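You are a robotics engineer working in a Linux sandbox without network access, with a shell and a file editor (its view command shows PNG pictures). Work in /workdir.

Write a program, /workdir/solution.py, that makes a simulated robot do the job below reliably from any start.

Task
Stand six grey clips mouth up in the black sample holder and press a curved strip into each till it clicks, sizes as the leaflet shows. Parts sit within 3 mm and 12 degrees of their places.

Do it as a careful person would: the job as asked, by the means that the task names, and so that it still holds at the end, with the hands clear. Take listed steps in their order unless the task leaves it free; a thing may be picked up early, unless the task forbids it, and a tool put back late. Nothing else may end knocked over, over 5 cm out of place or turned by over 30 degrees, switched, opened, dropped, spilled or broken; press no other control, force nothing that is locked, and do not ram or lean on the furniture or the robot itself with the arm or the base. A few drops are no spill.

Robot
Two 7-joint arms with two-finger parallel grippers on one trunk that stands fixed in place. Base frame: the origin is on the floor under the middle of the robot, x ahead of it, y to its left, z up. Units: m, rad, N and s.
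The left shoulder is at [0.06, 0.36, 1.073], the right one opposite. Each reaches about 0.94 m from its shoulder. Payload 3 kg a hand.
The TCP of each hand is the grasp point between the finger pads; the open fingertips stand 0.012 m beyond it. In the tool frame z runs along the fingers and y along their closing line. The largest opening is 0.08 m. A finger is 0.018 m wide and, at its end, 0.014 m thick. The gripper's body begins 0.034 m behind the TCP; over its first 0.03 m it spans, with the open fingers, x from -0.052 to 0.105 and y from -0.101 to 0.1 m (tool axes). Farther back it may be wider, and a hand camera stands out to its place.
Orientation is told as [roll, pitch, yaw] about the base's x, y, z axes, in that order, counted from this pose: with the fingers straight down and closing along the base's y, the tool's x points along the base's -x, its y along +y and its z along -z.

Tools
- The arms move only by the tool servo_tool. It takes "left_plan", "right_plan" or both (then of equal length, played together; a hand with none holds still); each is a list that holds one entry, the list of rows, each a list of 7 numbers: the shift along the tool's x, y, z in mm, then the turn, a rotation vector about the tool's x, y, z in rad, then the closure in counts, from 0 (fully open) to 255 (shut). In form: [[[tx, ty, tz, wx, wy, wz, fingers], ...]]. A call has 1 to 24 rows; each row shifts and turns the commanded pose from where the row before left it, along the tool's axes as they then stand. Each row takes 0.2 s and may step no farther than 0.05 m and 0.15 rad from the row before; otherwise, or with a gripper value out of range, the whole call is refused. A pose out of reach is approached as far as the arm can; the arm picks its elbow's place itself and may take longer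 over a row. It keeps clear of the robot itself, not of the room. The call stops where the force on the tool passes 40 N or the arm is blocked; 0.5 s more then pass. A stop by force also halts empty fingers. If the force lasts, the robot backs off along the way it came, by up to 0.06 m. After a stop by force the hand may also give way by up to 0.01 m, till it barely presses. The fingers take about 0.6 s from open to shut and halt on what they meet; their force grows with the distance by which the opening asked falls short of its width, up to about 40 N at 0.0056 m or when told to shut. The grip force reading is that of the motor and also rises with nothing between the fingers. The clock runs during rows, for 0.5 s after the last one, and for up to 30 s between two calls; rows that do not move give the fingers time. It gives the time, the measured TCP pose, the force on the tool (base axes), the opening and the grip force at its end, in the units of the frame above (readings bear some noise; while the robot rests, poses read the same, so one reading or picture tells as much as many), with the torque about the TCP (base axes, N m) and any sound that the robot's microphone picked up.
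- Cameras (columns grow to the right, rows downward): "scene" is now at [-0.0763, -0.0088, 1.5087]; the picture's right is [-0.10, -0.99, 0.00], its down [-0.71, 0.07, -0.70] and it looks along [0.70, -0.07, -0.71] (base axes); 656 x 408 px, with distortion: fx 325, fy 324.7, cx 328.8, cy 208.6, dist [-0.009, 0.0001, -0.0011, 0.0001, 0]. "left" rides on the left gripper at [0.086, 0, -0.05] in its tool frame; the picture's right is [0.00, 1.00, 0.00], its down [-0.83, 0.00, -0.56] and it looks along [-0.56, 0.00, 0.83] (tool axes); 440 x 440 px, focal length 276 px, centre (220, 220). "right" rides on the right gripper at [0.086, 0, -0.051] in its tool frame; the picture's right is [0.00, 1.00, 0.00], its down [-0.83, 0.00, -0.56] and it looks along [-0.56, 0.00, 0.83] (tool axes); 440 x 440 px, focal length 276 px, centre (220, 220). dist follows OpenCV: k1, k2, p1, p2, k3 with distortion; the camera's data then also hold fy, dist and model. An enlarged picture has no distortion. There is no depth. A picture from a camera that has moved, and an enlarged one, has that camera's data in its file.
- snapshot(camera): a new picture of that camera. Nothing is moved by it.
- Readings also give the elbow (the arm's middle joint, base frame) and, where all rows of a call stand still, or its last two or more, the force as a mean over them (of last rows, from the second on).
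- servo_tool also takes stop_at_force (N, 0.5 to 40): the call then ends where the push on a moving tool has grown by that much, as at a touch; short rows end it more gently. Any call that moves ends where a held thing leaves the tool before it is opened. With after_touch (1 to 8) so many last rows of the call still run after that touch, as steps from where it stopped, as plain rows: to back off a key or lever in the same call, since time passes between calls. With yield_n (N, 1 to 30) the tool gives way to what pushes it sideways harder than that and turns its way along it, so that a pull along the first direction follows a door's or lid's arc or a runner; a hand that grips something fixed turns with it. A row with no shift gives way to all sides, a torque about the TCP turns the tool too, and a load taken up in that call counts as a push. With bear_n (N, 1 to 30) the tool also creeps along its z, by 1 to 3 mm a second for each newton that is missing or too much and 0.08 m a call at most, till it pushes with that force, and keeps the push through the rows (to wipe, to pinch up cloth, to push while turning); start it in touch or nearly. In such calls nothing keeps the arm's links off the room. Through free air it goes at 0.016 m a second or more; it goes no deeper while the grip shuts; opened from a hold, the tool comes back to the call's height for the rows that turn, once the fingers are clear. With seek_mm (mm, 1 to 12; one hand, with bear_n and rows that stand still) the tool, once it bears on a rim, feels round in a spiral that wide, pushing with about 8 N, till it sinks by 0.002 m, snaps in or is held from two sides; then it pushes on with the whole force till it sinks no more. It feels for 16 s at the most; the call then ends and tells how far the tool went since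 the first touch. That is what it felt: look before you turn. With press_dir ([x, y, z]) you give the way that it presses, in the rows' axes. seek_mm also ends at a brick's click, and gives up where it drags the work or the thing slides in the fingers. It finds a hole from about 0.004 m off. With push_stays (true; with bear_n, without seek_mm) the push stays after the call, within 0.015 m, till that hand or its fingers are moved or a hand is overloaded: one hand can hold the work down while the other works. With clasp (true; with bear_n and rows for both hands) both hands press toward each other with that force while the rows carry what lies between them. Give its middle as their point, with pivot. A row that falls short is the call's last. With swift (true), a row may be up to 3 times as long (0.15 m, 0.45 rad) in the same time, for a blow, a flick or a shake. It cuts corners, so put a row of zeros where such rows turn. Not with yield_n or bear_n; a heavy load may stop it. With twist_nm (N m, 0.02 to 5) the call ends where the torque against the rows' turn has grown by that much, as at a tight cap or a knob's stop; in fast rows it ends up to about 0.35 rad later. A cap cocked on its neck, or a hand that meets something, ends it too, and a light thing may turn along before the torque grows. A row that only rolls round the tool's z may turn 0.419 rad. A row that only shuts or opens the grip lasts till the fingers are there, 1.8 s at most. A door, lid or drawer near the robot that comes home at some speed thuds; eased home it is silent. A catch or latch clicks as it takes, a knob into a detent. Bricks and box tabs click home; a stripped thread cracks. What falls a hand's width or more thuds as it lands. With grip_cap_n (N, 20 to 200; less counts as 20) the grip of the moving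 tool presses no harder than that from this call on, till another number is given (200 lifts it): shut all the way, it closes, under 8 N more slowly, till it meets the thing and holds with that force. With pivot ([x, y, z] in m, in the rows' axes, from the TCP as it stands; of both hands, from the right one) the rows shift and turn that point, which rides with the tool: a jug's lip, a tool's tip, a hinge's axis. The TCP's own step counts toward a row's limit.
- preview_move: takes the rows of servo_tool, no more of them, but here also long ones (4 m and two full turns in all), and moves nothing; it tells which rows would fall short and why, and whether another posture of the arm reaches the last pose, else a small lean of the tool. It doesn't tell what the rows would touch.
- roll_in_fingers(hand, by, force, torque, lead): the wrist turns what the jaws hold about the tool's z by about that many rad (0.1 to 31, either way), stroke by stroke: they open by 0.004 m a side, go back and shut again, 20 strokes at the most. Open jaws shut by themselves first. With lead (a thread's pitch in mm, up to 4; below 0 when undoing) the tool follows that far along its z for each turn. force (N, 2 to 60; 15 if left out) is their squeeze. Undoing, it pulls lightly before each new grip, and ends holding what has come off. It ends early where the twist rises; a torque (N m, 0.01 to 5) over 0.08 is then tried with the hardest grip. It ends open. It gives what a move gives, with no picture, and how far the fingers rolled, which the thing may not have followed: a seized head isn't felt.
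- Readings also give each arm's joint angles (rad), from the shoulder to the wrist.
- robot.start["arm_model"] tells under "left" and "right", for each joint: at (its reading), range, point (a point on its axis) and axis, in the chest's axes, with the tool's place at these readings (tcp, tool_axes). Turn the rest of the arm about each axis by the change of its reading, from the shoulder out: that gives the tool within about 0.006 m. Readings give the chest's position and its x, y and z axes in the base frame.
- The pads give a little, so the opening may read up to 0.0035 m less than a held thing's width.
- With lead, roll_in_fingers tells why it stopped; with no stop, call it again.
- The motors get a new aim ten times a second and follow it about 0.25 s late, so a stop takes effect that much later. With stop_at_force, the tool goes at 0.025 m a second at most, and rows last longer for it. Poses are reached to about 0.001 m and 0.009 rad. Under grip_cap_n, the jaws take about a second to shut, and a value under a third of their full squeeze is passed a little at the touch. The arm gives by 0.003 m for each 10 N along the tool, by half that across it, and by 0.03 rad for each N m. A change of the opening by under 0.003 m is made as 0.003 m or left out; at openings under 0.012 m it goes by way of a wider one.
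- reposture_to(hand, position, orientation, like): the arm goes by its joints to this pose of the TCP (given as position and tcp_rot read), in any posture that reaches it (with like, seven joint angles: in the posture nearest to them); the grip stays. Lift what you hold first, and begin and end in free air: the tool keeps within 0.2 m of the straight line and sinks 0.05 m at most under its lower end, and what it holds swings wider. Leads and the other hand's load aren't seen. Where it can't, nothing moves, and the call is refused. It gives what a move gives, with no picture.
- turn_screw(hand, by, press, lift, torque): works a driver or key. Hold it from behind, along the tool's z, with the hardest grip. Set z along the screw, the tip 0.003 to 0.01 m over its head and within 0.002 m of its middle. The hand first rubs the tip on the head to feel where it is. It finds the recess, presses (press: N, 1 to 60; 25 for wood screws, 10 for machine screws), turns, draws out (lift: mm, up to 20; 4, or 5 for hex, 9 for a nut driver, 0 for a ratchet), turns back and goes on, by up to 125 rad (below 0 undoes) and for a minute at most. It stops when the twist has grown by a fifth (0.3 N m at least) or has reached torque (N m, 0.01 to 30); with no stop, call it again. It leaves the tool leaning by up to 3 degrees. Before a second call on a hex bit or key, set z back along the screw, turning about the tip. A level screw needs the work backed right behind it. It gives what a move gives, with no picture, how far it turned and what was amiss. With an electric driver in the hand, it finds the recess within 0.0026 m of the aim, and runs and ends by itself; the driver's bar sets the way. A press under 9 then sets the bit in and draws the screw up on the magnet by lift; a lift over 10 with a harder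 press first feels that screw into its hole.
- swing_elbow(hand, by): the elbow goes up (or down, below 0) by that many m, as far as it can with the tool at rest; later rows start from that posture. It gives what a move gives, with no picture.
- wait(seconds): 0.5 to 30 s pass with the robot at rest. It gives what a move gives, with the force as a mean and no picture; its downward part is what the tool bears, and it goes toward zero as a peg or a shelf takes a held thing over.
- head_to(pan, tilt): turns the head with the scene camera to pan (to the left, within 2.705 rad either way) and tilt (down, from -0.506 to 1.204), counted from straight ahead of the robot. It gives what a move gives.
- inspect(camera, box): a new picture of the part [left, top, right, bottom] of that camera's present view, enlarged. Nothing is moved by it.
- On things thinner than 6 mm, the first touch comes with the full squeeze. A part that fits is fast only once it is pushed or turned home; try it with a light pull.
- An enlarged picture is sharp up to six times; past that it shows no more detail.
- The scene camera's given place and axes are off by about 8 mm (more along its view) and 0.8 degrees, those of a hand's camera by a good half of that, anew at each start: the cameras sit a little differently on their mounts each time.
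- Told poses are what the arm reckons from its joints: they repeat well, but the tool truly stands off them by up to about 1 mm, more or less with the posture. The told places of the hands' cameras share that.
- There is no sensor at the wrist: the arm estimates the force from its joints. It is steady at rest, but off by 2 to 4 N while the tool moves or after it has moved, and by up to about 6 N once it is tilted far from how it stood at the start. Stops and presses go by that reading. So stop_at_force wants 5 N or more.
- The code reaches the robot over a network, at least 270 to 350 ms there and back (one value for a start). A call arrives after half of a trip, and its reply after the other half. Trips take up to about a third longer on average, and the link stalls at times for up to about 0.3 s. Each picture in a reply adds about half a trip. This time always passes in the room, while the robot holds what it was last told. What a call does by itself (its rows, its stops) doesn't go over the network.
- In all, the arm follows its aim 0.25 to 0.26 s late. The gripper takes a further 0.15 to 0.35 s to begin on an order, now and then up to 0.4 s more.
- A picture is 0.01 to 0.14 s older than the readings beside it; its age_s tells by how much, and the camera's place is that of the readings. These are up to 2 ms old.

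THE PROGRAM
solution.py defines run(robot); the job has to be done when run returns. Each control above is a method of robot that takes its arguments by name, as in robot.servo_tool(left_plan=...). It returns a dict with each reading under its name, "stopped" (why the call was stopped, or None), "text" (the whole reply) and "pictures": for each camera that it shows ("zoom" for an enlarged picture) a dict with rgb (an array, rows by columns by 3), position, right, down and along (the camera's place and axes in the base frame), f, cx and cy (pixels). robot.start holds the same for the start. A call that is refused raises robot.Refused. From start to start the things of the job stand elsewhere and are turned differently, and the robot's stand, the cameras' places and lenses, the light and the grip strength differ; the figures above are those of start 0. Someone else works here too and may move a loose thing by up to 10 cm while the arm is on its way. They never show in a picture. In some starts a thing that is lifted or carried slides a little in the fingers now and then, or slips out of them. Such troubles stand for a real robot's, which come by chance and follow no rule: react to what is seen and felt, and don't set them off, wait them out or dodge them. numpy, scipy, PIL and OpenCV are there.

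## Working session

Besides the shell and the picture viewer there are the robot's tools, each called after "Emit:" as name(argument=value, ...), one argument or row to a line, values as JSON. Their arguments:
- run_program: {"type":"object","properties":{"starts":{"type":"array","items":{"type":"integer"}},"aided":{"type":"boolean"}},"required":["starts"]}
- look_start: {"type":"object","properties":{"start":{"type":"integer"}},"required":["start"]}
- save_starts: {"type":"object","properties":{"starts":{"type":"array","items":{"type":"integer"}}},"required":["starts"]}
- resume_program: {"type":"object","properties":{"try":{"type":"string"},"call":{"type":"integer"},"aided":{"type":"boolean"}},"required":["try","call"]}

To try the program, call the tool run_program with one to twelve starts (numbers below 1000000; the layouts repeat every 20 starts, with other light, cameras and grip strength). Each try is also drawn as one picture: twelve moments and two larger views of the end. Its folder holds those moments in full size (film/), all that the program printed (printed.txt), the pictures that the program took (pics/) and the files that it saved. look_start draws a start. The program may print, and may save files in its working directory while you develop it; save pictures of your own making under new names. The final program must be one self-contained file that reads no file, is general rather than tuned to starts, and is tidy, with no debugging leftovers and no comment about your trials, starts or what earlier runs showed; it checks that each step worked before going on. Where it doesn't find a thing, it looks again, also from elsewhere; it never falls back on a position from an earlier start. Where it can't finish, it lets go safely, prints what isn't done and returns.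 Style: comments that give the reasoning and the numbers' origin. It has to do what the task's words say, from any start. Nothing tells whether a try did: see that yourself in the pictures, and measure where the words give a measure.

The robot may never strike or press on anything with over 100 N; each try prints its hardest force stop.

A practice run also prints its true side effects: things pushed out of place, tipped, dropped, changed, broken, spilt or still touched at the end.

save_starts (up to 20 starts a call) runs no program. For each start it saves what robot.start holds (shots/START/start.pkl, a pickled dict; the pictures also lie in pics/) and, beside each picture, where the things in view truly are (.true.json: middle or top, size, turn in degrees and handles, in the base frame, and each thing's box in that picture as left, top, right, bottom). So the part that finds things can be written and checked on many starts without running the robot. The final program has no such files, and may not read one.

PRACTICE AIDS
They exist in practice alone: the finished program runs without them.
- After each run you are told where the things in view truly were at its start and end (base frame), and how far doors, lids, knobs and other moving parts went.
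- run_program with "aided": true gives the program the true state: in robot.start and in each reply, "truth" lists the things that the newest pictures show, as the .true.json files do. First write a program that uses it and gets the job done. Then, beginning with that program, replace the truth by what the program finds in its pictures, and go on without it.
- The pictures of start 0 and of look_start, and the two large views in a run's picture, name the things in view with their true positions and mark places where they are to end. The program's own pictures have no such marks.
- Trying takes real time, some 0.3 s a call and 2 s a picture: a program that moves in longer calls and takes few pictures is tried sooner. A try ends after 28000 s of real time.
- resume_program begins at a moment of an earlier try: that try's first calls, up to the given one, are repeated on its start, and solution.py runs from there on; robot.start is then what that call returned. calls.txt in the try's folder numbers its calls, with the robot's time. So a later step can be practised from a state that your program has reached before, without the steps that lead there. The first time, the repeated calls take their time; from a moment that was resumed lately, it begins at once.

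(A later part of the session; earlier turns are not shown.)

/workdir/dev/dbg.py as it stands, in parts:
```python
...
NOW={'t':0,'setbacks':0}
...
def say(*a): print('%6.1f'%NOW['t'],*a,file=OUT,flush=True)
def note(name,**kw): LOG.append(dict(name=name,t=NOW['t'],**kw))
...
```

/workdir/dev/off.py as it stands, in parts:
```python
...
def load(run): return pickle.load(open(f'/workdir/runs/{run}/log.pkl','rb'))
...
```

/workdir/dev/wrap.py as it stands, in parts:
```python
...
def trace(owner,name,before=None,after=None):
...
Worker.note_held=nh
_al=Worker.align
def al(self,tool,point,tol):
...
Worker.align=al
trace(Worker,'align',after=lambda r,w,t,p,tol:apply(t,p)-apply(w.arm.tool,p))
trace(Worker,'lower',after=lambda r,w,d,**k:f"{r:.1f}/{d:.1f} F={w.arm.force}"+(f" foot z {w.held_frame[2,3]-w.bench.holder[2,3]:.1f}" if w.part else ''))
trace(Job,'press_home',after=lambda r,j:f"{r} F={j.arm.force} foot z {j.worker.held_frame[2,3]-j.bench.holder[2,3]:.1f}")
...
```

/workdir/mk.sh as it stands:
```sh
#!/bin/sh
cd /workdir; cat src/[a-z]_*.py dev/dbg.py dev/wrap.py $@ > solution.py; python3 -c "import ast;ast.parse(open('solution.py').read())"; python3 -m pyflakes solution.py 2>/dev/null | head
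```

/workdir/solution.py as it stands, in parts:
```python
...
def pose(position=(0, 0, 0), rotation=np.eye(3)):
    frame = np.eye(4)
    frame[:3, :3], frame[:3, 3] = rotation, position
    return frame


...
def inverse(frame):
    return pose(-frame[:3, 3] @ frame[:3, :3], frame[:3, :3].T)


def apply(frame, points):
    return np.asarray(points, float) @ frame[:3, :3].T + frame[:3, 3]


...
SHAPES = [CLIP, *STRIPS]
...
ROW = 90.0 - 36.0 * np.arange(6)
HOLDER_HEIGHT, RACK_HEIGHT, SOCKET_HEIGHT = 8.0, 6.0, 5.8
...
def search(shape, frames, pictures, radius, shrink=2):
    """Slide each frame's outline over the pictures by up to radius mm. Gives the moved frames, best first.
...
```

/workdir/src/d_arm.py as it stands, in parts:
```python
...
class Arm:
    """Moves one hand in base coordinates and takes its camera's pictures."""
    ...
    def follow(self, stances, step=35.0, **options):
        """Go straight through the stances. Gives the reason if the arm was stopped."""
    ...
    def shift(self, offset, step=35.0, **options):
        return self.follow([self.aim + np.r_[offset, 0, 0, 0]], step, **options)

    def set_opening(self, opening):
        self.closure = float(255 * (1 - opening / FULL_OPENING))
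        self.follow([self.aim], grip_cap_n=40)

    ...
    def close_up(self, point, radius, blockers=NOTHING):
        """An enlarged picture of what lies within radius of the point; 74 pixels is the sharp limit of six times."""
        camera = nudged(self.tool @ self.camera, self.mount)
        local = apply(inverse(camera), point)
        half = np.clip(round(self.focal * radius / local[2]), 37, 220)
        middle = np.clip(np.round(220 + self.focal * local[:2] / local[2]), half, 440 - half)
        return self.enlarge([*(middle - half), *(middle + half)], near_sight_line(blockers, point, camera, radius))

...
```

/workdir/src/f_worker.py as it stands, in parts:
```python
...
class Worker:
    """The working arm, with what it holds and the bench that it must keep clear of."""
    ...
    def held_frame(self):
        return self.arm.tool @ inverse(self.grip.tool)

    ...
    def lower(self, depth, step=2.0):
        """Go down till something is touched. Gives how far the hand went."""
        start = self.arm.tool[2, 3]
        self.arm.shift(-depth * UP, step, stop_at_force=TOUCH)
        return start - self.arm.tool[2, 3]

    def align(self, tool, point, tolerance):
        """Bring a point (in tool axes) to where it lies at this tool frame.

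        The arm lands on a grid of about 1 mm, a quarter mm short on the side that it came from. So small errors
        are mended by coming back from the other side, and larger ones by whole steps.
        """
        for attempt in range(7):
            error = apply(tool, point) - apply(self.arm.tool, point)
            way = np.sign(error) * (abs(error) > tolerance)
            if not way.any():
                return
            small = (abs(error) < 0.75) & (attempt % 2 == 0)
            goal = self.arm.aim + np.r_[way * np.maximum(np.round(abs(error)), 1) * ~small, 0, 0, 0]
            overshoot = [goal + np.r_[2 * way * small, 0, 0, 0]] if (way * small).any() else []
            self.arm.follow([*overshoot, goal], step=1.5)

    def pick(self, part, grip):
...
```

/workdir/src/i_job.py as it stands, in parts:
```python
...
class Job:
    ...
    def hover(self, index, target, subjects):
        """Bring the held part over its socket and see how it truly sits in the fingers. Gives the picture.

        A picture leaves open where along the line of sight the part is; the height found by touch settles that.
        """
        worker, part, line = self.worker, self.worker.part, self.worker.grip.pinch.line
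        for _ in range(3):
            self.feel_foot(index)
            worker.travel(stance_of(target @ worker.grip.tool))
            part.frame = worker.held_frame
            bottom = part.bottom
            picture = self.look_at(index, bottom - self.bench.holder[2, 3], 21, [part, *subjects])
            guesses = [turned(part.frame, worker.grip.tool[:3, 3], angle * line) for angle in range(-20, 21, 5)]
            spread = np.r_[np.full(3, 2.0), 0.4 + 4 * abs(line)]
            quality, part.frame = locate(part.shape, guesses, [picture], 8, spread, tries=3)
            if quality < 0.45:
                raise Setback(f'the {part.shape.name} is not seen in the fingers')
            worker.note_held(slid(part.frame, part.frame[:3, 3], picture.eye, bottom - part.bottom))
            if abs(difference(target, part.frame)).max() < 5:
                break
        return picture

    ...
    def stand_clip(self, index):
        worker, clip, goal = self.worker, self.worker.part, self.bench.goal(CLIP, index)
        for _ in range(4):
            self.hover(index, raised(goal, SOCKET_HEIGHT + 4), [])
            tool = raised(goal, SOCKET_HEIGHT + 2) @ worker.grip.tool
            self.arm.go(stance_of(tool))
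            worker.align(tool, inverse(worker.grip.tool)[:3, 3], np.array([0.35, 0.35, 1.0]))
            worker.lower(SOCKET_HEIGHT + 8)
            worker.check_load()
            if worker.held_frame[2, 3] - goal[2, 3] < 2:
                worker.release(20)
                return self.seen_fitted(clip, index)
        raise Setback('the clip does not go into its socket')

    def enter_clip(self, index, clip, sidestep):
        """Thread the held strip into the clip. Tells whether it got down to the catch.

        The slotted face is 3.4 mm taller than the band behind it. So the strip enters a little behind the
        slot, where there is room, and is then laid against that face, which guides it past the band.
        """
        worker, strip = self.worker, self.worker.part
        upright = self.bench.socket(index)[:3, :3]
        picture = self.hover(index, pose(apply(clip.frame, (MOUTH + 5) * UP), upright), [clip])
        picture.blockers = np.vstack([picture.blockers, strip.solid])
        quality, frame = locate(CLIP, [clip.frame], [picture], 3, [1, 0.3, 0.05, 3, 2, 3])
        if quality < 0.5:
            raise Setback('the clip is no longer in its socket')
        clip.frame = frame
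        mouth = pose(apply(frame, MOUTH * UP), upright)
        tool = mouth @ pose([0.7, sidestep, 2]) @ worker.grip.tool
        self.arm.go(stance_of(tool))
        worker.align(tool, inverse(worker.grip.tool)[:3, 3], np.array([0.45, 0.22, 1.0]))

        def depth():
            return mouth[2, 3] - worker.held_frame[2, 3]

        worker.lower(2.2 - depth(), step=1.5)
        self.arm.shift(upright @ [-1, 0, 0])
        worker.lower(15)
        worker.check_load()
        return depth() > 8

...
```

```bash
cd /workdir && cat runs/021_start1/printed.txt
```

```text
y
[ 0.2  -0.6   0.   -0.8   0.01 -0.1  -0.1 ] [ 272  757  112 1593 -106  796  426]
[ 0.4  -0.5   0.   -0.8   0.01 -0.1  -0.1 ] [ 272  757  110 1593 -106  796  426]
[ 0.6  -0.6   0.8  -0.6   0.01 -0.1  -0.1 ] [ 274  759  112 1592 -106  798  428]
[ 0.8  -0.6   0.7  -0.7   0.01 -0.1  -0.1 ] [ 274  759  112 1592 -106  798  428]
[ 1.   -0.6   0.7  -0.7   0.01 -0.1  -0.1 ] [ 274  759  112 1592 -106  798  428]
[ 1.2  -0.6   0.7  -0.7   0.01 -0.1  -0.1 ] [ 274  759  112 1592 -106  798  428]
[ 1.4  -0.6   0.7  -0.7   0.01 -0.1  -0.1 ] [ 274  759  112 1592 -106  798  428]
[ 1.6  -0.3   1.8  -0.8   0.01 -0.1  -0.1 ] [ 276  761  112 1588 -106  799  429]
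[ 1.8  -0.3   1.7  -0.8   0.01 -0.1  -0.1 ] [ 276  761  112 1588 -106  799  429]
[ 2.   -0.3   1.7  -0.8   0.01 -0.1  -0.1 ] [ 276  761  112 1588 -106  799  429]
[ 2.2  -0.3   1.7  -0.8   0.01 -0.1  -0.1 ] [ 276  761  112 1588 -106  799  429]
[ 2.4  -0.3   1.7  -0.8   0.01 -0.1  -0.1 ] [ 276  761  112 1588 -106  799  429]
[ 2.6   0.    2.7  -0.8   0.01 -0.1  -0.1 ] [ 278  763  112 1585 -106  799  429]
[ 2.8   0.    2.6  -0.8   0.01 -0.1  -0.1 ] [ 276  763  112 1587 -106  799  429]
[ 2.6   0.    2.6  -0.8   0.01 -0.1  -0.1 ] [ 276  763  112 1587 -106  799  429]
[ 2.4   0.    2.6  -0.8   0.01 -0.1  -0.1 ] [ 276  763  112 1587 -106  799  429]
[ 2.2   0.    2.6  -0.8   0.01 -0.1  -0.1 ] [ 276  763  112 1587 -106  799  429]
[ 2.   -0.3   1.7  -1.1   0.01 -0.1  -0.1 ] [ 276  761  112 1588 -106  799  429]
[ 1.8  -0.2   1.8  -1.    0.01 -0.1  -0.1 ] [ 276  761  112 1588 -106  799  429]
[ 1.6  -0.2   1.8  -1.    0.01 -0.1  -0.1 ] [ 276  761  112 1588 -106  799  429]
[ 1.4  -0.2   1.8  -1.    0.01 -0.1  -0.1 ] [ 276  761  112 1588 -106  799  429]
[ 1.2  -0.2   1.8  -1.    0.01 -0.1  -0.1 ] [ 276  761  112 1588 -106  799  429]
[ 1.   -0.6   0.5  -0.8   0.01 -0.1  -0.1 ] [ 274  759  112 1592 -106  798  428]
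[ 0.8  -0.6   0.7  -0.7   0.01 -0.1  -0.1 ] [ 274  759  110 1592 -106  798  428]
[ 0.6  -0.6   0.6  -0.7   0.01 -0.1  -0.1 ] [ 274  759  110 1592 -106  798  428]
[ 0.4  -0.6   0.6  -0.7   0.01 -0.1  -0.1 ] [ 274  759  110 1592 -106  798  428]
[ 0.2  -0.6   0.6  -0.7   0.01 -0.1  -0.1 ] [ 274  759  110 1592 -106  798  428]
[ 0.   -0.6  -0.1  -1.    0.01 -0.1  -0.1 ] [ 272  757  110 1593 -106  796  426]
x
[ 0.2  -0.6  -0.1  -0.9   0.01 -0.1  -0.1 ] [ 272  757  110 1593 -106  796  426]
[ 0.4   0.   -0.5  -0.7   0.01 -0.1  -0.1 ] [ 272  759  110 1592 -106  798  426]
[ 0.6   0.   -0.3  -0.6   0.01 -0.1  -0.1 ] [ 272  759  110 1592 -106  798  426]
[ 0.8   0.   -0.3  -0.6   0.01 -0.1  -0.1 ] [ 272  759  110 1592 -106  798  426]
[ 1.    0.4  -0.3  -0.9   0.01 -0.1  -0.1 ] [ 272  761  110 1588 -106  799  426]
[ 1.2   0.4  -0.2  -0.7   0.01 -0.1  -0.1 ] [ 272  759  110 1588 -106  799  426]
[ 1.4   0.4  -0.2  -0.7   0.01 -0.1  -0.1 ] [ 272  759  110 1588 -106  799  426]
[ 1.6   1.6  -0.4  -0.5   0.01 -0.1  -0.1 ] [ 272  763  110 1583 -106  801  424]
[ 1.8   1.4  -0.4  -0.6   0.01 -0.1  -0.1 ] [ 272  763  110 1585 -106  801  424]
[ 2.    1.4  -0.4  -0.6   0.01 -0.1  -0.1 ] [ 272  763  110 1585 -106  801  424]
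[ 2.2   1.4  -0.4  -0.6   0.01 -0.1  -0.1 ] [ 272  763  110 1585 -106  801  424]
[ 2.4   1.4  -0.4  -0.5   0.01 -0.1  -0.1 ] [ 272  763  110 1585 -106  801  424]
[ 2.6   2.6  -0.6  -0.5   0.01 -0.1  -0.1 ] [ 272  764  110 1580 -105  803  424]
[ 2.8   2.4  -0.6  -0.5   0.01 -0.1  -0.1 ] [ 272  764  110 1580 -106  803  424]
[ 2.6   2.5  -0.6  -0.5   0.01 -0.1  -0.1 ] [ 272  764  110 1580 -105  803  424]
[ 2.4   2.4  -0.6  -0.5   0.01 -0.1  -0.1 ] [ 272  764  110 1580 -106  803  424]
[ 2.2   1.6  -0.7  -0.9   0.01  0.01 -0.1 ] [ 272  763  110 1583 -106  803  424]
[ 2.    1.5  -0.4  -0.6   0.01 -0.1  -0.1 ] [ 272  763  110 1583 -106  801  424]
[ 1.8   1.5  -0.4  -0.6   0.01 -0.1  -0.1 ] [ 272  763  110 1583 -106  801  424]
[ 1.6   1.5  -0.4  -0.6   0.01 -0.1  -0.1 ] [ 272  763  110 1583 -106  801  424]
[ 1.4   1.5  -0.4  -0.6   0.01 -0.1  -0.1 ] [ 272  763  110 1583 -106  801  424]
[ 1.2   0.4  -0.2  -0.8   0.01 -0.1  -0.1 ] [ 272  759  110 1588 -106  799  426]
[ 1.    0.6  -0.2  -0.6   0.01 -0.1  -0.1 ] [ 272  759  110 1588 -106  799  426]
[ 0.8   0.6  -0.2  -0.6   0.01 -0.1  -0.1 ] [ 272  759  110 1588 -106  799  426]
[ 0.6   0.6  -0.2  -0.6   0.01 -0.1  -0.1 ] [ 272  759  110 1588 -106  799  426]
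[ 0.4   0.6  -0.1  -0.6   0.01 -0.1  -0.1 ] [ 272  759  110 1588 -106  799  426]
[ 0.2  -0.6  -0.1  -0.8   0.01 -0.1  -0.1 ] [ 272  757  110 1593 -106  798  426]
[ 0.   -0.5  -0.1  -0.6   0.01 -0.1  -0.1 ] [ 272  757  110 1593 -106  798  426]
roll
[ 0.15 -0.5  -0.1  -0.6   0.01 -0.1  -0.1 ] [ 272  757  110 1593 -106  798  426]
[ 0.3  -0.5   0.   -0.6   0.02 -0.21  0.42] [ 267  756  115 1599  -99  789  421]
[ 0.45 -0.5  -0.2  -0.7   0.02 -0.21  0.42] [ 267  756  115 1599  -99  789  421]
[ 0.6  -0.5  -0.2  -0.7   0.02 -0.21  0.42] [ 267  756  115 1599  -99  789  421]
[ 0.75 -0.5  -0.2  -0.7   0.02 -0.21  0.42] [ 267  756  115 1599  -99  789  421]
[ 0.9  -0.6  -0.2  -0.7   0.01  0.3   0.99] [ 258  757  122 1595  -91  794  410]
[ 1.05 -0.5  -0.3  -0.7   0.01  0.19  0.99] [ 258  757  122 1595  -91  794  410]
[ 1.2  -0.5  -0.3  -0.7   0.01  0.19  0.99] [ 258  757  122 1595  -91  794  410]
[ 1.35 -0.4  -0.3  -0.6   0.01  0.07  1.5 ] [ 253  756  127 1600  -84  785  403]
[ 1.5  -0.5  -0.4  -0.6   0.01  0.07  1.5 ] [ 253  756  127 1600  -84  787  405]
[ 1.35 -0.5  -0.4  -0.7   0.01  0.07  1.5 ] [ 253  756  127 1600  -84  787  405]
[ 1.2  -0.5  -0.4  -0.7   0.01  0.07  1.5 ] [ 253  756  127 1600  -84  787  405]
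[ 1.05 -0.6  -0.4  -0.7   0.01  0.3   0.99] [ 260  757  122 1595  -91  794  410]
[ 0.9  -0.5  -0.3  -0.7   0.01  0.19  0.99] [ 260  757  122 1595  -91  794  410]
[ 0.75 -0.5  -0.3  -0.7   0.01  0.19  0.99] [ 260  757  122 1595  -91  794  410]
[ 0.6   0.   -0.1  -0.8  -0.1   0.01  0.59] [ 265  757  117 1593  -96  792  419]
[ 0.45 -0.2   0.   -0.5  -0.1   0.01  0.59] [ 265  757  117 1595  -96  792  417]
[ 0.3  -0.2   0.   -0.5  -0.1   0.01  0.59] [ 265  757  117 1595  -96  792  417]
[ 0.15 -0.1   0.1  -0.5  -0.1   0.13  0.07] [ 271  759  113 1590 -101  801  422]
[ 0.   -0.1   0.1  -0.5  -0.1   0.13  0.07] [ 271  759  113 1590 -101  801  424]
zero
[-0.1   0.1  -0.5  -0.1   0.13  0.07]
[-0.2   0.1  -0.5  -0.1   0.13  0.07]
[-0.2   0.1  -0.5  -0.1   0.13  0.07]
[-0.2   0.1  -0.5  -0.1   0.13  0.07]
descents
[-0.1   0.1  -0.5  -0.1   0.13  0.07] [ 0.  -0.2 -3.7  0.   0.   0. ] [  0.3   0.  -12.2   0.    0.    0. ]
[-0.63 -0.53 -1.2  -0.1   0.13  0.07] [ 0.4  0.5 -3.2  0.   0.   0. ] [  0.2   0.5 -11.8   0.    0.    0. ]
[-0.56 -0.16 -1.   -0.1   0.13  0.07] [ 0.1  0.3 -3.4  0.   0.   0. ] [  0.2   0.2 -11.8   0.    0.    0. ]
[-0.89 -0.29 -0.9  -0.1   0.13  0.07] [ 0.2 -0.1 -3.3  0.   0.   0. ] [  0.3   0.3 -11.6   0.    0.    0. ]
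[-0.82  0.58 -1.1  -0.1   0.13  0.07] [ 0.2 -0.1 -3.4  0.   0.   0. ] [  0.2  -0.1 -11.4   0.    0.    0. ]
[-1.05  0.05 -1.4  -0.1   0.13  0.07] [ 0.2  0.3 -3.6  0.   0.   0. ] [  0.7   0.2 -11.    0.    0.    0. ]
[-0.68  0.22 -0.6  -0.1   0.13  0.07] [ 0.1 -0.2 -3.4  0.   0.   0. ] [  0.1  -0.2 -11.6   0.    0.    0. ]
[-1.01  0.69 -1.2  -0.1   0.13  0.07] [ 0.4 -0.1 -3.2  0.   0.   0. ] [  0.2   0.  -11.3   0.    0.    0. ]
```

```bash
cd /workdir && cat >> dev/wrap.py <<'E'

import io,base64
class _P(pickle.Pickler):
    def persistent_id(self,o):
        if isinstance(o,Shape): return ('shape',SHAPES.index(o))
        if o is _P.robot: return ('robot',0)
        if isinstance(o,type) and o.__name__ in ('Job','Arm','Worker','Planner','Bench','Part','Grip','Pinch'): return ('class',o.__name__)
class _U(pickle.Unpickler):
    def persistent_load(self,k): return SHAPES[k[1]] if k[0]=='shape' else _P.robot if k[0]=='robot' else globals()[k[1]]
def dump_state(job):
    _P.robot=job.robot; r=job.arm.reply; job.arm.reply={k:v for k,v in r.items() if k!='pictures'}
    b=io.BytesIO(); _P(b).dump(job); job.arm.reply=r; note('state',state=b.getvalue())
def load_state(robot,data):
    _P.robot=robot; return _U(io.BytesIO(base64.b64decode(data))).load()
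_adv=Job.advance
def adv(self,*a):
    dump_state(self); say('== STEP',a[0].name,a[1]); return _adv(self,*a)
Job.advance=adv
E
cat > dev/res.py <<'E'
# usage: res.py run time [extra files]: builds a solution.py that goes on from the state saved at that time
import sys,pickle,base64,subprocess,re
run,t=sys.argv[1],float(sys.argv[2])
S=min((l for l in pickle.load(open(f'runs/{run}/log.pkl','rb')) if l['name']=='state'),key=lambda l:abs(l['t']-t))
open('/tmp/state.py','w').write(f'''
STATE={base64.b64encode(S['state'])!r}
_jinit=Job.__init__
def _ji(self,robot): self.__dict__.update(load_state(robot,STATE).__dict__); self.worker.__dict__.update(); NOW['t']={S['t']}
Job.__init__=_ji
Job.prepare=lambda self:None
''')
subprocess.run(['./mk.sh','/tmp/state.py',*sys.argv[3:]])
print('state at',S['t'])
L=open(f'runs/{run}/calls.txt').read().split('\n')
for l in L:
    m=re.search(r'([\d.]+) s',l)
    if m and abs(float(m.group(1))-S['t'])<2.5: print(l[:120])
E
head -5 runs/020_start1/calls.txt
python3 - <<'E'
def sub(f,a,b,c=1):
    s=open(f).read(); assert a in s,(f,a); open(f,'w').write(s.replace(a,b,c))
sub('src/d_arm.py','''    def set_opening(''','''    def seek(self, force, width):
        """Bear down and feel round in a spiral till the load sinks; then push on with this force."""
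        self.follow([self.aim] * 2, bear_n=force, seek_mm=width, press_dir=(-self.tool[2, :3]).tolist())
        self.aim = self.stance

    def set_opening(''')
f='src/i_job.py'
sub(f,'''            worker.lower(SOCKET_HEIGHT + 8)
''','''            worker.lower(SOCKET_HEIGHT + 8)
            if worker.held_frame[2, 3] - goal[2, 3] > 2:
                self.arm.seek(10, 3)
''')
sub(f,'''        worker.lower(2.2 - depth(), step=1.5)
        self.arm.shift(upright @ [-1, 0, 0])
        worker.lower(15)
''','''        worker.lower(18)
        for _ in range(2):
            if depth() < 8:
                self.arm.seek(10, 2)
''')
sub(f,"mouth @ pose([0.7, sidestep, 2])","mouth @ pose([0.2, sidestep, 2.5])")
sub(f,"np.array([0.45, 0.22, 1.0])","np.array([0.55, 0.45, 1.2])")
sub(f,"np.array([0.35, 0.35, 1.0])","np.array([0.55, 0.55, 1.2])")
sub('src/f_worker.py','''        for attempt in range(7):
            error = apply(tool, point) - apply(self.arm.tool, point)
            way = np.sign(error) * (abs(error) > tolerance)
            if not way.any():
                return
            small = (abs(error) < 0.75) & (attempt % 2 == 0)
            goal = self.arm.aim + np.r_[way * np.maximum(np.round(abs(error)), 1) * ~small, 0, 0, 0]
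            overshoot = [goal + np.r_[2 * way * small, 0, 0, 0]] if (way * small).any() else []
            self.arm.follow([*overshoot, goal], step=1.5)
''','''        for _ in range(3):
            error = apply(tool, point) - apply(self.arm.tool, point)
            if (abs(error) < tolerance).all():
                return
            self.arm.shift(np.round(error))
''')
f='dev/wrap.py'
sub(f,"""(f" foot z {w.held_frame[2,3]-w.bench.holder[2,3]:.1f}" if w.part else ''))""","""foot(w))
def foot(w):
    if not w.part: return ''
    p=apply(inverse(w.bench.holder),w.held_frame[:3,3]); p[1]-=ROW[np.argmin(abs(ROW-p[1]))]; return f" foot {p}"
JOB=[]
_sk=Arm.seek
def sk(self,*a):
    w=JOB[-1].worker; a0=self.aim.copy(); _sk(self,*a); t=self.reply['text']; say('SEEK',foot(w),'F',self.force,'stance',self.stance-a0,'|',t[:t.find('time:')].replace('\\n',' ')[:400],[k for k in self.reply if not k.startswith(('left','right'))])
    if w.part: self.close_up(w.held_frame[:3,3],14)
Arm.seek=sk""")
sub(f,"    dump_state(self);","    JOB[:]=[self]; dump_state(self);")
E
./mk.sh
```

```text
1 3.0 s servo_tool
2 3.4 s snapshot
3 5.6 s servo_tool
4 7.1 s servo_tool
5 7.5 s inspect
```

Emit:
run_program(
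  starts=[1],
)

```text
start 1: the program crashed; ended at 109 s after 78 calls; force stops 0; side effects: none; picture: runs/022_start1/film.png
truly, at the start (base frame, m): upright grey clip middle [0.608, -0.306, 0.747], turned 47.0 degrees; upright grey clip middle [0.682, -0.133, 0.747], turned 25.0 degrees; upright grey clip middle [0.481, -0.199, 0.747], turned 143.0 degrees; upright grey clip middle [0.667, -0.252, 0.747], turned -56.0 degrees; upright grey clip middle [0.68, 0.046, 0.747], turned -153.0 degrees; upright grey clip middle [0.548, -0.111, 0.747], turned -151.0 degrees; short sample strip middle [0.712, -0.154, 0.762], turned -90.0 degrees; short sample strip middle [0.712, -0.046, 0.762], turned -90.0 degrees; medium sample strip middle [0.717, -0.19, 0.765], turned -90.0 degrees; medium sample strip middle [0.717, -0.082, 0.765], turned -90.0 degrees; long sample strip middle [0.725, -0.01, 0.768], turned -90.0 degrees; long sample strip middle [0.725, -0.118, 0.768], turned -90.0 degrees; ink pad middle [0.41, -0.598, 0.828], turned -180.0 degrees; white sample box lid flap middle [0.495, 0.16, 0.741], turned to 0.0 degrees (shut 90.0, open 0.0); white sample box right lid wing middle [0.379, 0.252, 0.741], turned to 0.0 degrees (shut 90.0, open 0.0); white sample box lid middle [0.495, 0.256, 0.741], turned to 0.0 degrees (shut 90.0, open 0.0)
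truly, at the end (base frame, m): upright grey clip middle [0.608, -0.306, 0.747], turned 47.0 degrees; upright grey clip middle [0.682, -0.133, 0.747], turned 25.0 degrees; upright grey clip middle [0.481, -0.199, 0.747], turned 143.0 degrees; upright grey clip middle [0.667, -0.252, 0.747], turned -56.0 degrees; upright grey clip middle [0.68, 0.046, 0.747], turned -153.0 degrees; upright grey clip middle [0.548, -0.111, 0.747], turned -151.0 degrees; short sample strip middle [0.712, -0.154, 0.762], turned -90.0 degrees; short sample strip middle [0.712, -0.046, 0.762], turned -90.0 degrees; medium sample strip middle [0.717, -0.19, 0.765], turned -90.0 degrees; medium sample strip middle [0.717, -0.082, 0.765], turned -90.0 degrees; long sample strip middle [0.725, -0.01, 0.768], turned -90.0 degrees; long sample strip middle [0.725, -0.118, 0.768], turned -90.0 degrees; yellow packet middle [0.7, 0.252, 0.75], turned -85.0 degrees; white sample box left lid wing middle [0.61, 0.253, 0.741], turned to 0.0 degrees (shut 90.0, open 0.0); white sample box lid flap middle [0.495, 0.16, 0.741], turned to 0.0 degrees (shut 90.0, open 0.0); leaflet middle [0.844, -0.13, 0.873], turned -90.0 degrees
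truly, parts that move: white sample box lid flap turns from 90 (shut) to 0 (open) degrees: 0 at the start, 0 to 0 on the way, 0 at the end; white sample box right lid wing turns from 90 (shut) to 0 (open) degrees: 0 at the start, 0 to 0 on the way, 0 at the end; white sample box lid turns from 90 (shut) to 0 (open) degrees: 0 at the start, 0 to 0 on the way, 0 at the end; white sample box right side turns from 90 (shut) to 0 (open) degrees: 0 at the start, 0 to 0 on the way, 0 at the end; white sample box right back ear turns from 90 (shut) to 0 (open) degrees: 0 at the start, 0 to 0 on the way, 0 at the end; white sample box back wall turns from 90 (shut) to 0 (open) degrees: -0 at the start, -0 to -0 on the way, -0 at the end; white sample box left lid wing turns from 90 (shut) to 0 (open) degrees: 0 at the start, 0 to 0 on the way, 0 at the end
Traceback (most recent call last):
  File "solution.py", line 1588, in run
    try: _run(robot)
         ~~~~^^^^^^^
  File "solution.py", line 1471, in run
    job.work()
    ~~~~~~~~^^
  File "solution.py", line 1456, in work
    self.advance(*self.undone()[0])
    ~~~~~~~~~~~~^^^^^^^^^^^^^^^^^^^
  File "solution.py", line 1608, in adv
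    JOB[:]=[self]; dump_state(self); say('== STEP',a[0].name,a[1]); return _adv(self,*a)
                                                                           ~~~~^^^^^^^^^
  File "solution.py", line 1422, in advance
    worker.pick(part, grip)
    ~~~~~~~~~~~^^^^^^^^^^^^
  File "solution.py", line 1546, in w
    t0=_time.process_time(); r=fn(*a,**k)
                               ~~^^^^^^^^
  File "solution.py", line 981, in pick
    self.align(raised(tool, above), np.zeros(3), 0.7)
    ~~~~~~~~~~^^^^^^^^^^^^^^^^^^^^^^^^^^^^^^^^^^^^^^^
  File "solution.py", line 1546, in w
    t0=_time.process_time(); r=fn(*a,**k)
                               ~~^^^^^^^^
  File "solution.py", line 1569, in al
    try: _al(self,tool,point,tol)
         ~~~^^^^^^^^^^^^^^^^^^^^^
  File "solution.py", line 963, in align
    self.arm.shift(np.round(error))
    ~~~~~~~~~~~~~~^^^^^^^^^^^^^^^^^
  File "solution.py", line 636, in shift
    return self.follow([self.aim + np.r_[offset, 0, 0, 0]], step, **options)
           ~~~~~~~~~~~^^^^^^^^^^^^^^^^^^^^^^^^^^^^^^^^^^^^^^^^^^^^^^^^^^^^^^
TypeError: al.<locals>.f() takes 1 positional argument but 2 were given
```

```bash
cd /workdir && grep -v "STOP\|examine\|tries\|pick ->\|feel_foot\|/22.0" runs/022_start1/out.txt | cut -c1-420
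```

```text
  14.0 find_bench -> [ 609.56 -100.64  747.93] yaw 0.20 lim [-157.16 -370.07  136.87  189.79] mount [-3.44 -2.85 -4.42  0.17 -0.1  -0.42] (1.1s)
  14.0 == STEP clip 0
  23.7 read_rack -> [('l', -9), ('s', -45), ('m', -81), ('l', -117), ('s', -154), ('m', -187)] (4.1s)
  33.2 grey_patches -> 11 (0.3s)
  96.1 next_move -> clip at [680.48  45.38 746.88] up=[-0.  0.  1.] yaw=-153: w=14.4 pick [679.92  46.47 761.1  -62.85 -24.     0.  ] to GOAL (0.2s)
 109.2 Traceback (most recent call last):
  File "solution.py", line 1588, in run
    try: _run(robot)
         ~~~~^^^^^^^
  File "solution.py", line 1471, in run
    job.work()
    ~~~~~~~~^^
  File "solution.py", line 1456, in work
    self.advance(*self.undone()[0])
    ~~~~~~~~~~~~^^^^^^^^^^^^^^^^^^^
  File "solution.py", line 1608, in adv
    JOB[:]=[self]; dump_state(self); say('== STEP',a[0].name,a[1]); return _adv(self,*a)
                                                                           ~~~~^^^^^^^^^
  File "solution.py", line 1422, in advance
    worker.pick(part, grip)
    ~~~~~~~~~~~^^^^^^^^^^^^
  File "solution.py", line 1546, in w
    t0=_time.process_time(); r=fn(*a,**k)
                               ~~^^^^^^^^
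  File "solution.py", line 981, in pick
    self.align(raised(tool, above), np.zeros(3), 0.7)
    ~~~~~~~~~~^^^^^^^^^^^^^^^^^^^^^^^^^^^^^^^^^^^^^^^
  File "solution.py", line 1546, in w
    t0=_time.process_time(); r=fn(*a,**k)
                               ~~^^^^^^^^
  File "solution.py", line 1569, in al
    try: _al(self,tool,point,tol)
         ~~~^^^^^^^^^^^^^^^^^^^^^
  File "solution.py", line 963, in align
    self.arm.shift(np.round(error))
    ~~~~~~~~~~~~~~^^^^^^^^^^^^^^^^^
  File "solution.py", line 636, in shift
    return self.follow([self.aim + np.r_[offset, 0, 0, 0]], step, **options)
           ~~~~~~~~~~~^^^^^^^^^^^^^^^^^^^^^^^^^^^^^^^^^^^^^^^^^^^^^^^^^^^^^^
TypeError: al.<locals>.f() takes 1 positional argument but 2 were given

 109.2 END
```

```bash
cd /workdir && python3 - <<'E'
s=open('dev/wrap.py').read()
a,b=s.index('_al=Worker.align'),s.index("trace(Worker,'align'")
open('dev/wrap.py','w').write(s[:a]+s[b:])
E
./mk.sh
```

```text
(no output)
```

Emit:
run_program(
  starts=[1],
)

```text
start 1: the program ran to its end; ended at 975 s after 678 calls; force stops 0; side effects: sh strip5 is still touched; picture: runs/023_start1/film.png
truly, at the start (base frame, m): upright grey clip middle [0.608, -0.306, 0.747], turned 47.0 degrees; upright grey clip middle [0.682, -0.133, 0.747], turned 25.0 degrees; upright grey clip middle [0.481, -0.199, 0.747], turned 143.0 degrees; upright grey clip middle [0.667, -0.252, 0.747], turned -56.0 degrees; upright grey clip middle [0.68, 0.046, 0.747], turned -153.0 degrees; upright grey clip middle [0.548, -0.111, 0.747], turned -151.0 degrees; short sample strip middle [0.712, -0.154, 0.762], turned -90.0 degrees; short sample strip middle [0.712, -0.046, 0.762], turned -90.0 degrees; medium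 sample strip middle [0.717, -0.19, 0.765], turned -90.0 degrees; medium sample strip middle [0.717, -0.082, 0.765], turned -90.0 degrees; long sample strip middle [0.725, -0.01, 0.768], turned -90.0 degrees; long sample strip middle [0.725, -0.118, 0.768], turned -90.0 degrees; ink pad middle [0.41, -0.598, 0.828], turned -180.0 degrees; white sample box lid flap middle [0.495, 0.16, 0.741], turned to 0.0 degrees (shut 90.0, open 0.0); white sample box right lid wing middle [0.379, 0.252, 0.741], turned to 0.0 degrees (shut 90.0, open 0.0); white sample box lid middle [0.495, 0.256, 0.741], turned to 0.0 degrees (shut 90.0, open 0.0)
truly, at the end (base frame, m): upright grey clip middle [0.605, -0.192, 0.756], turned -83.0 degrees; upright grey clip middle [0.61, -0.046, 0.755], turned -90.0 degrees; upright grey clip middle [0.611, -0.154, 0.755], turned -90.0 degrees; upright grey clip middle [0.611, -0.118, 0.755], turned -90.0 degrees; upright grey clip middle [0.611, -0.01, 0.755], turned -90.0 degrees; upright grey clip middle [0.611, -0.081, 0.755], turned -90.0 degrees; short sample strip middle [0.616, -0.046, 0.766], turned -90.0 degrees; short sample strip middle [0.619, -0.01, 0.765], turned -90.0 degrees; medium sample strip middle [0.625, -0.118, 0.768], turned -90.0 degrees; medium sample strip middle [0.625, -0.081, 0.768], turned -90.0 degrees; long sample strip middle [0.63, -0.19, 0.789], turned -89.0 degrees; long sample strip middle [0.633, -0.153, 0.77], turned -89.0 degrees; leaflet middle [0.844, -0.13, 0.873], turned -90.0 degrees; white sample box right side middle [0.369, 0.462, 0.741], turned to 0.0 degrees (shut 90.0, open 0.0); white sample box right back ear middle [0.369, 0.357, 0.741], turned to 0.0 degrees (shut 90.0, open 0.0); white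 sample box middle [0.495, 0.462, 0.741], turned -180.0 degrees
truly, parts that move: white sample box lid flap turns from 90 (shut) to 0 (open) degrees: 0 at the start, 0 to 0 on the way, 0 at the end; white sample box right lid wing turns from 90 (shut) to 0 (open) degrees: 0 at the start, 0 to 0 on the way, 0 at the end; white sample box lid turns from 90 (shut) to 0 (open) degrees: 0 at the start, 0 to 0 on the way, 0 at the end; white sample box right side turns from 90 (shut) to 0 (open) degrees: 0 at the start, 0 to 0 on the way, 0 at the end; white sample box right back ear turns from 90 (shut) to 0 (open) degrees: 0 at the start, 0 to 0 on the way, 0 at the end; white sample box back wall turns from 90 (shut) to 0 (open) degrees: -0 at the start, -0 to -0 on the way, -0 at the end; white sample box left lid wing turns from 90 (shut) to 0 (open) degrees: 0 at the start, 0 to 0 on the way, 0 at the end
```

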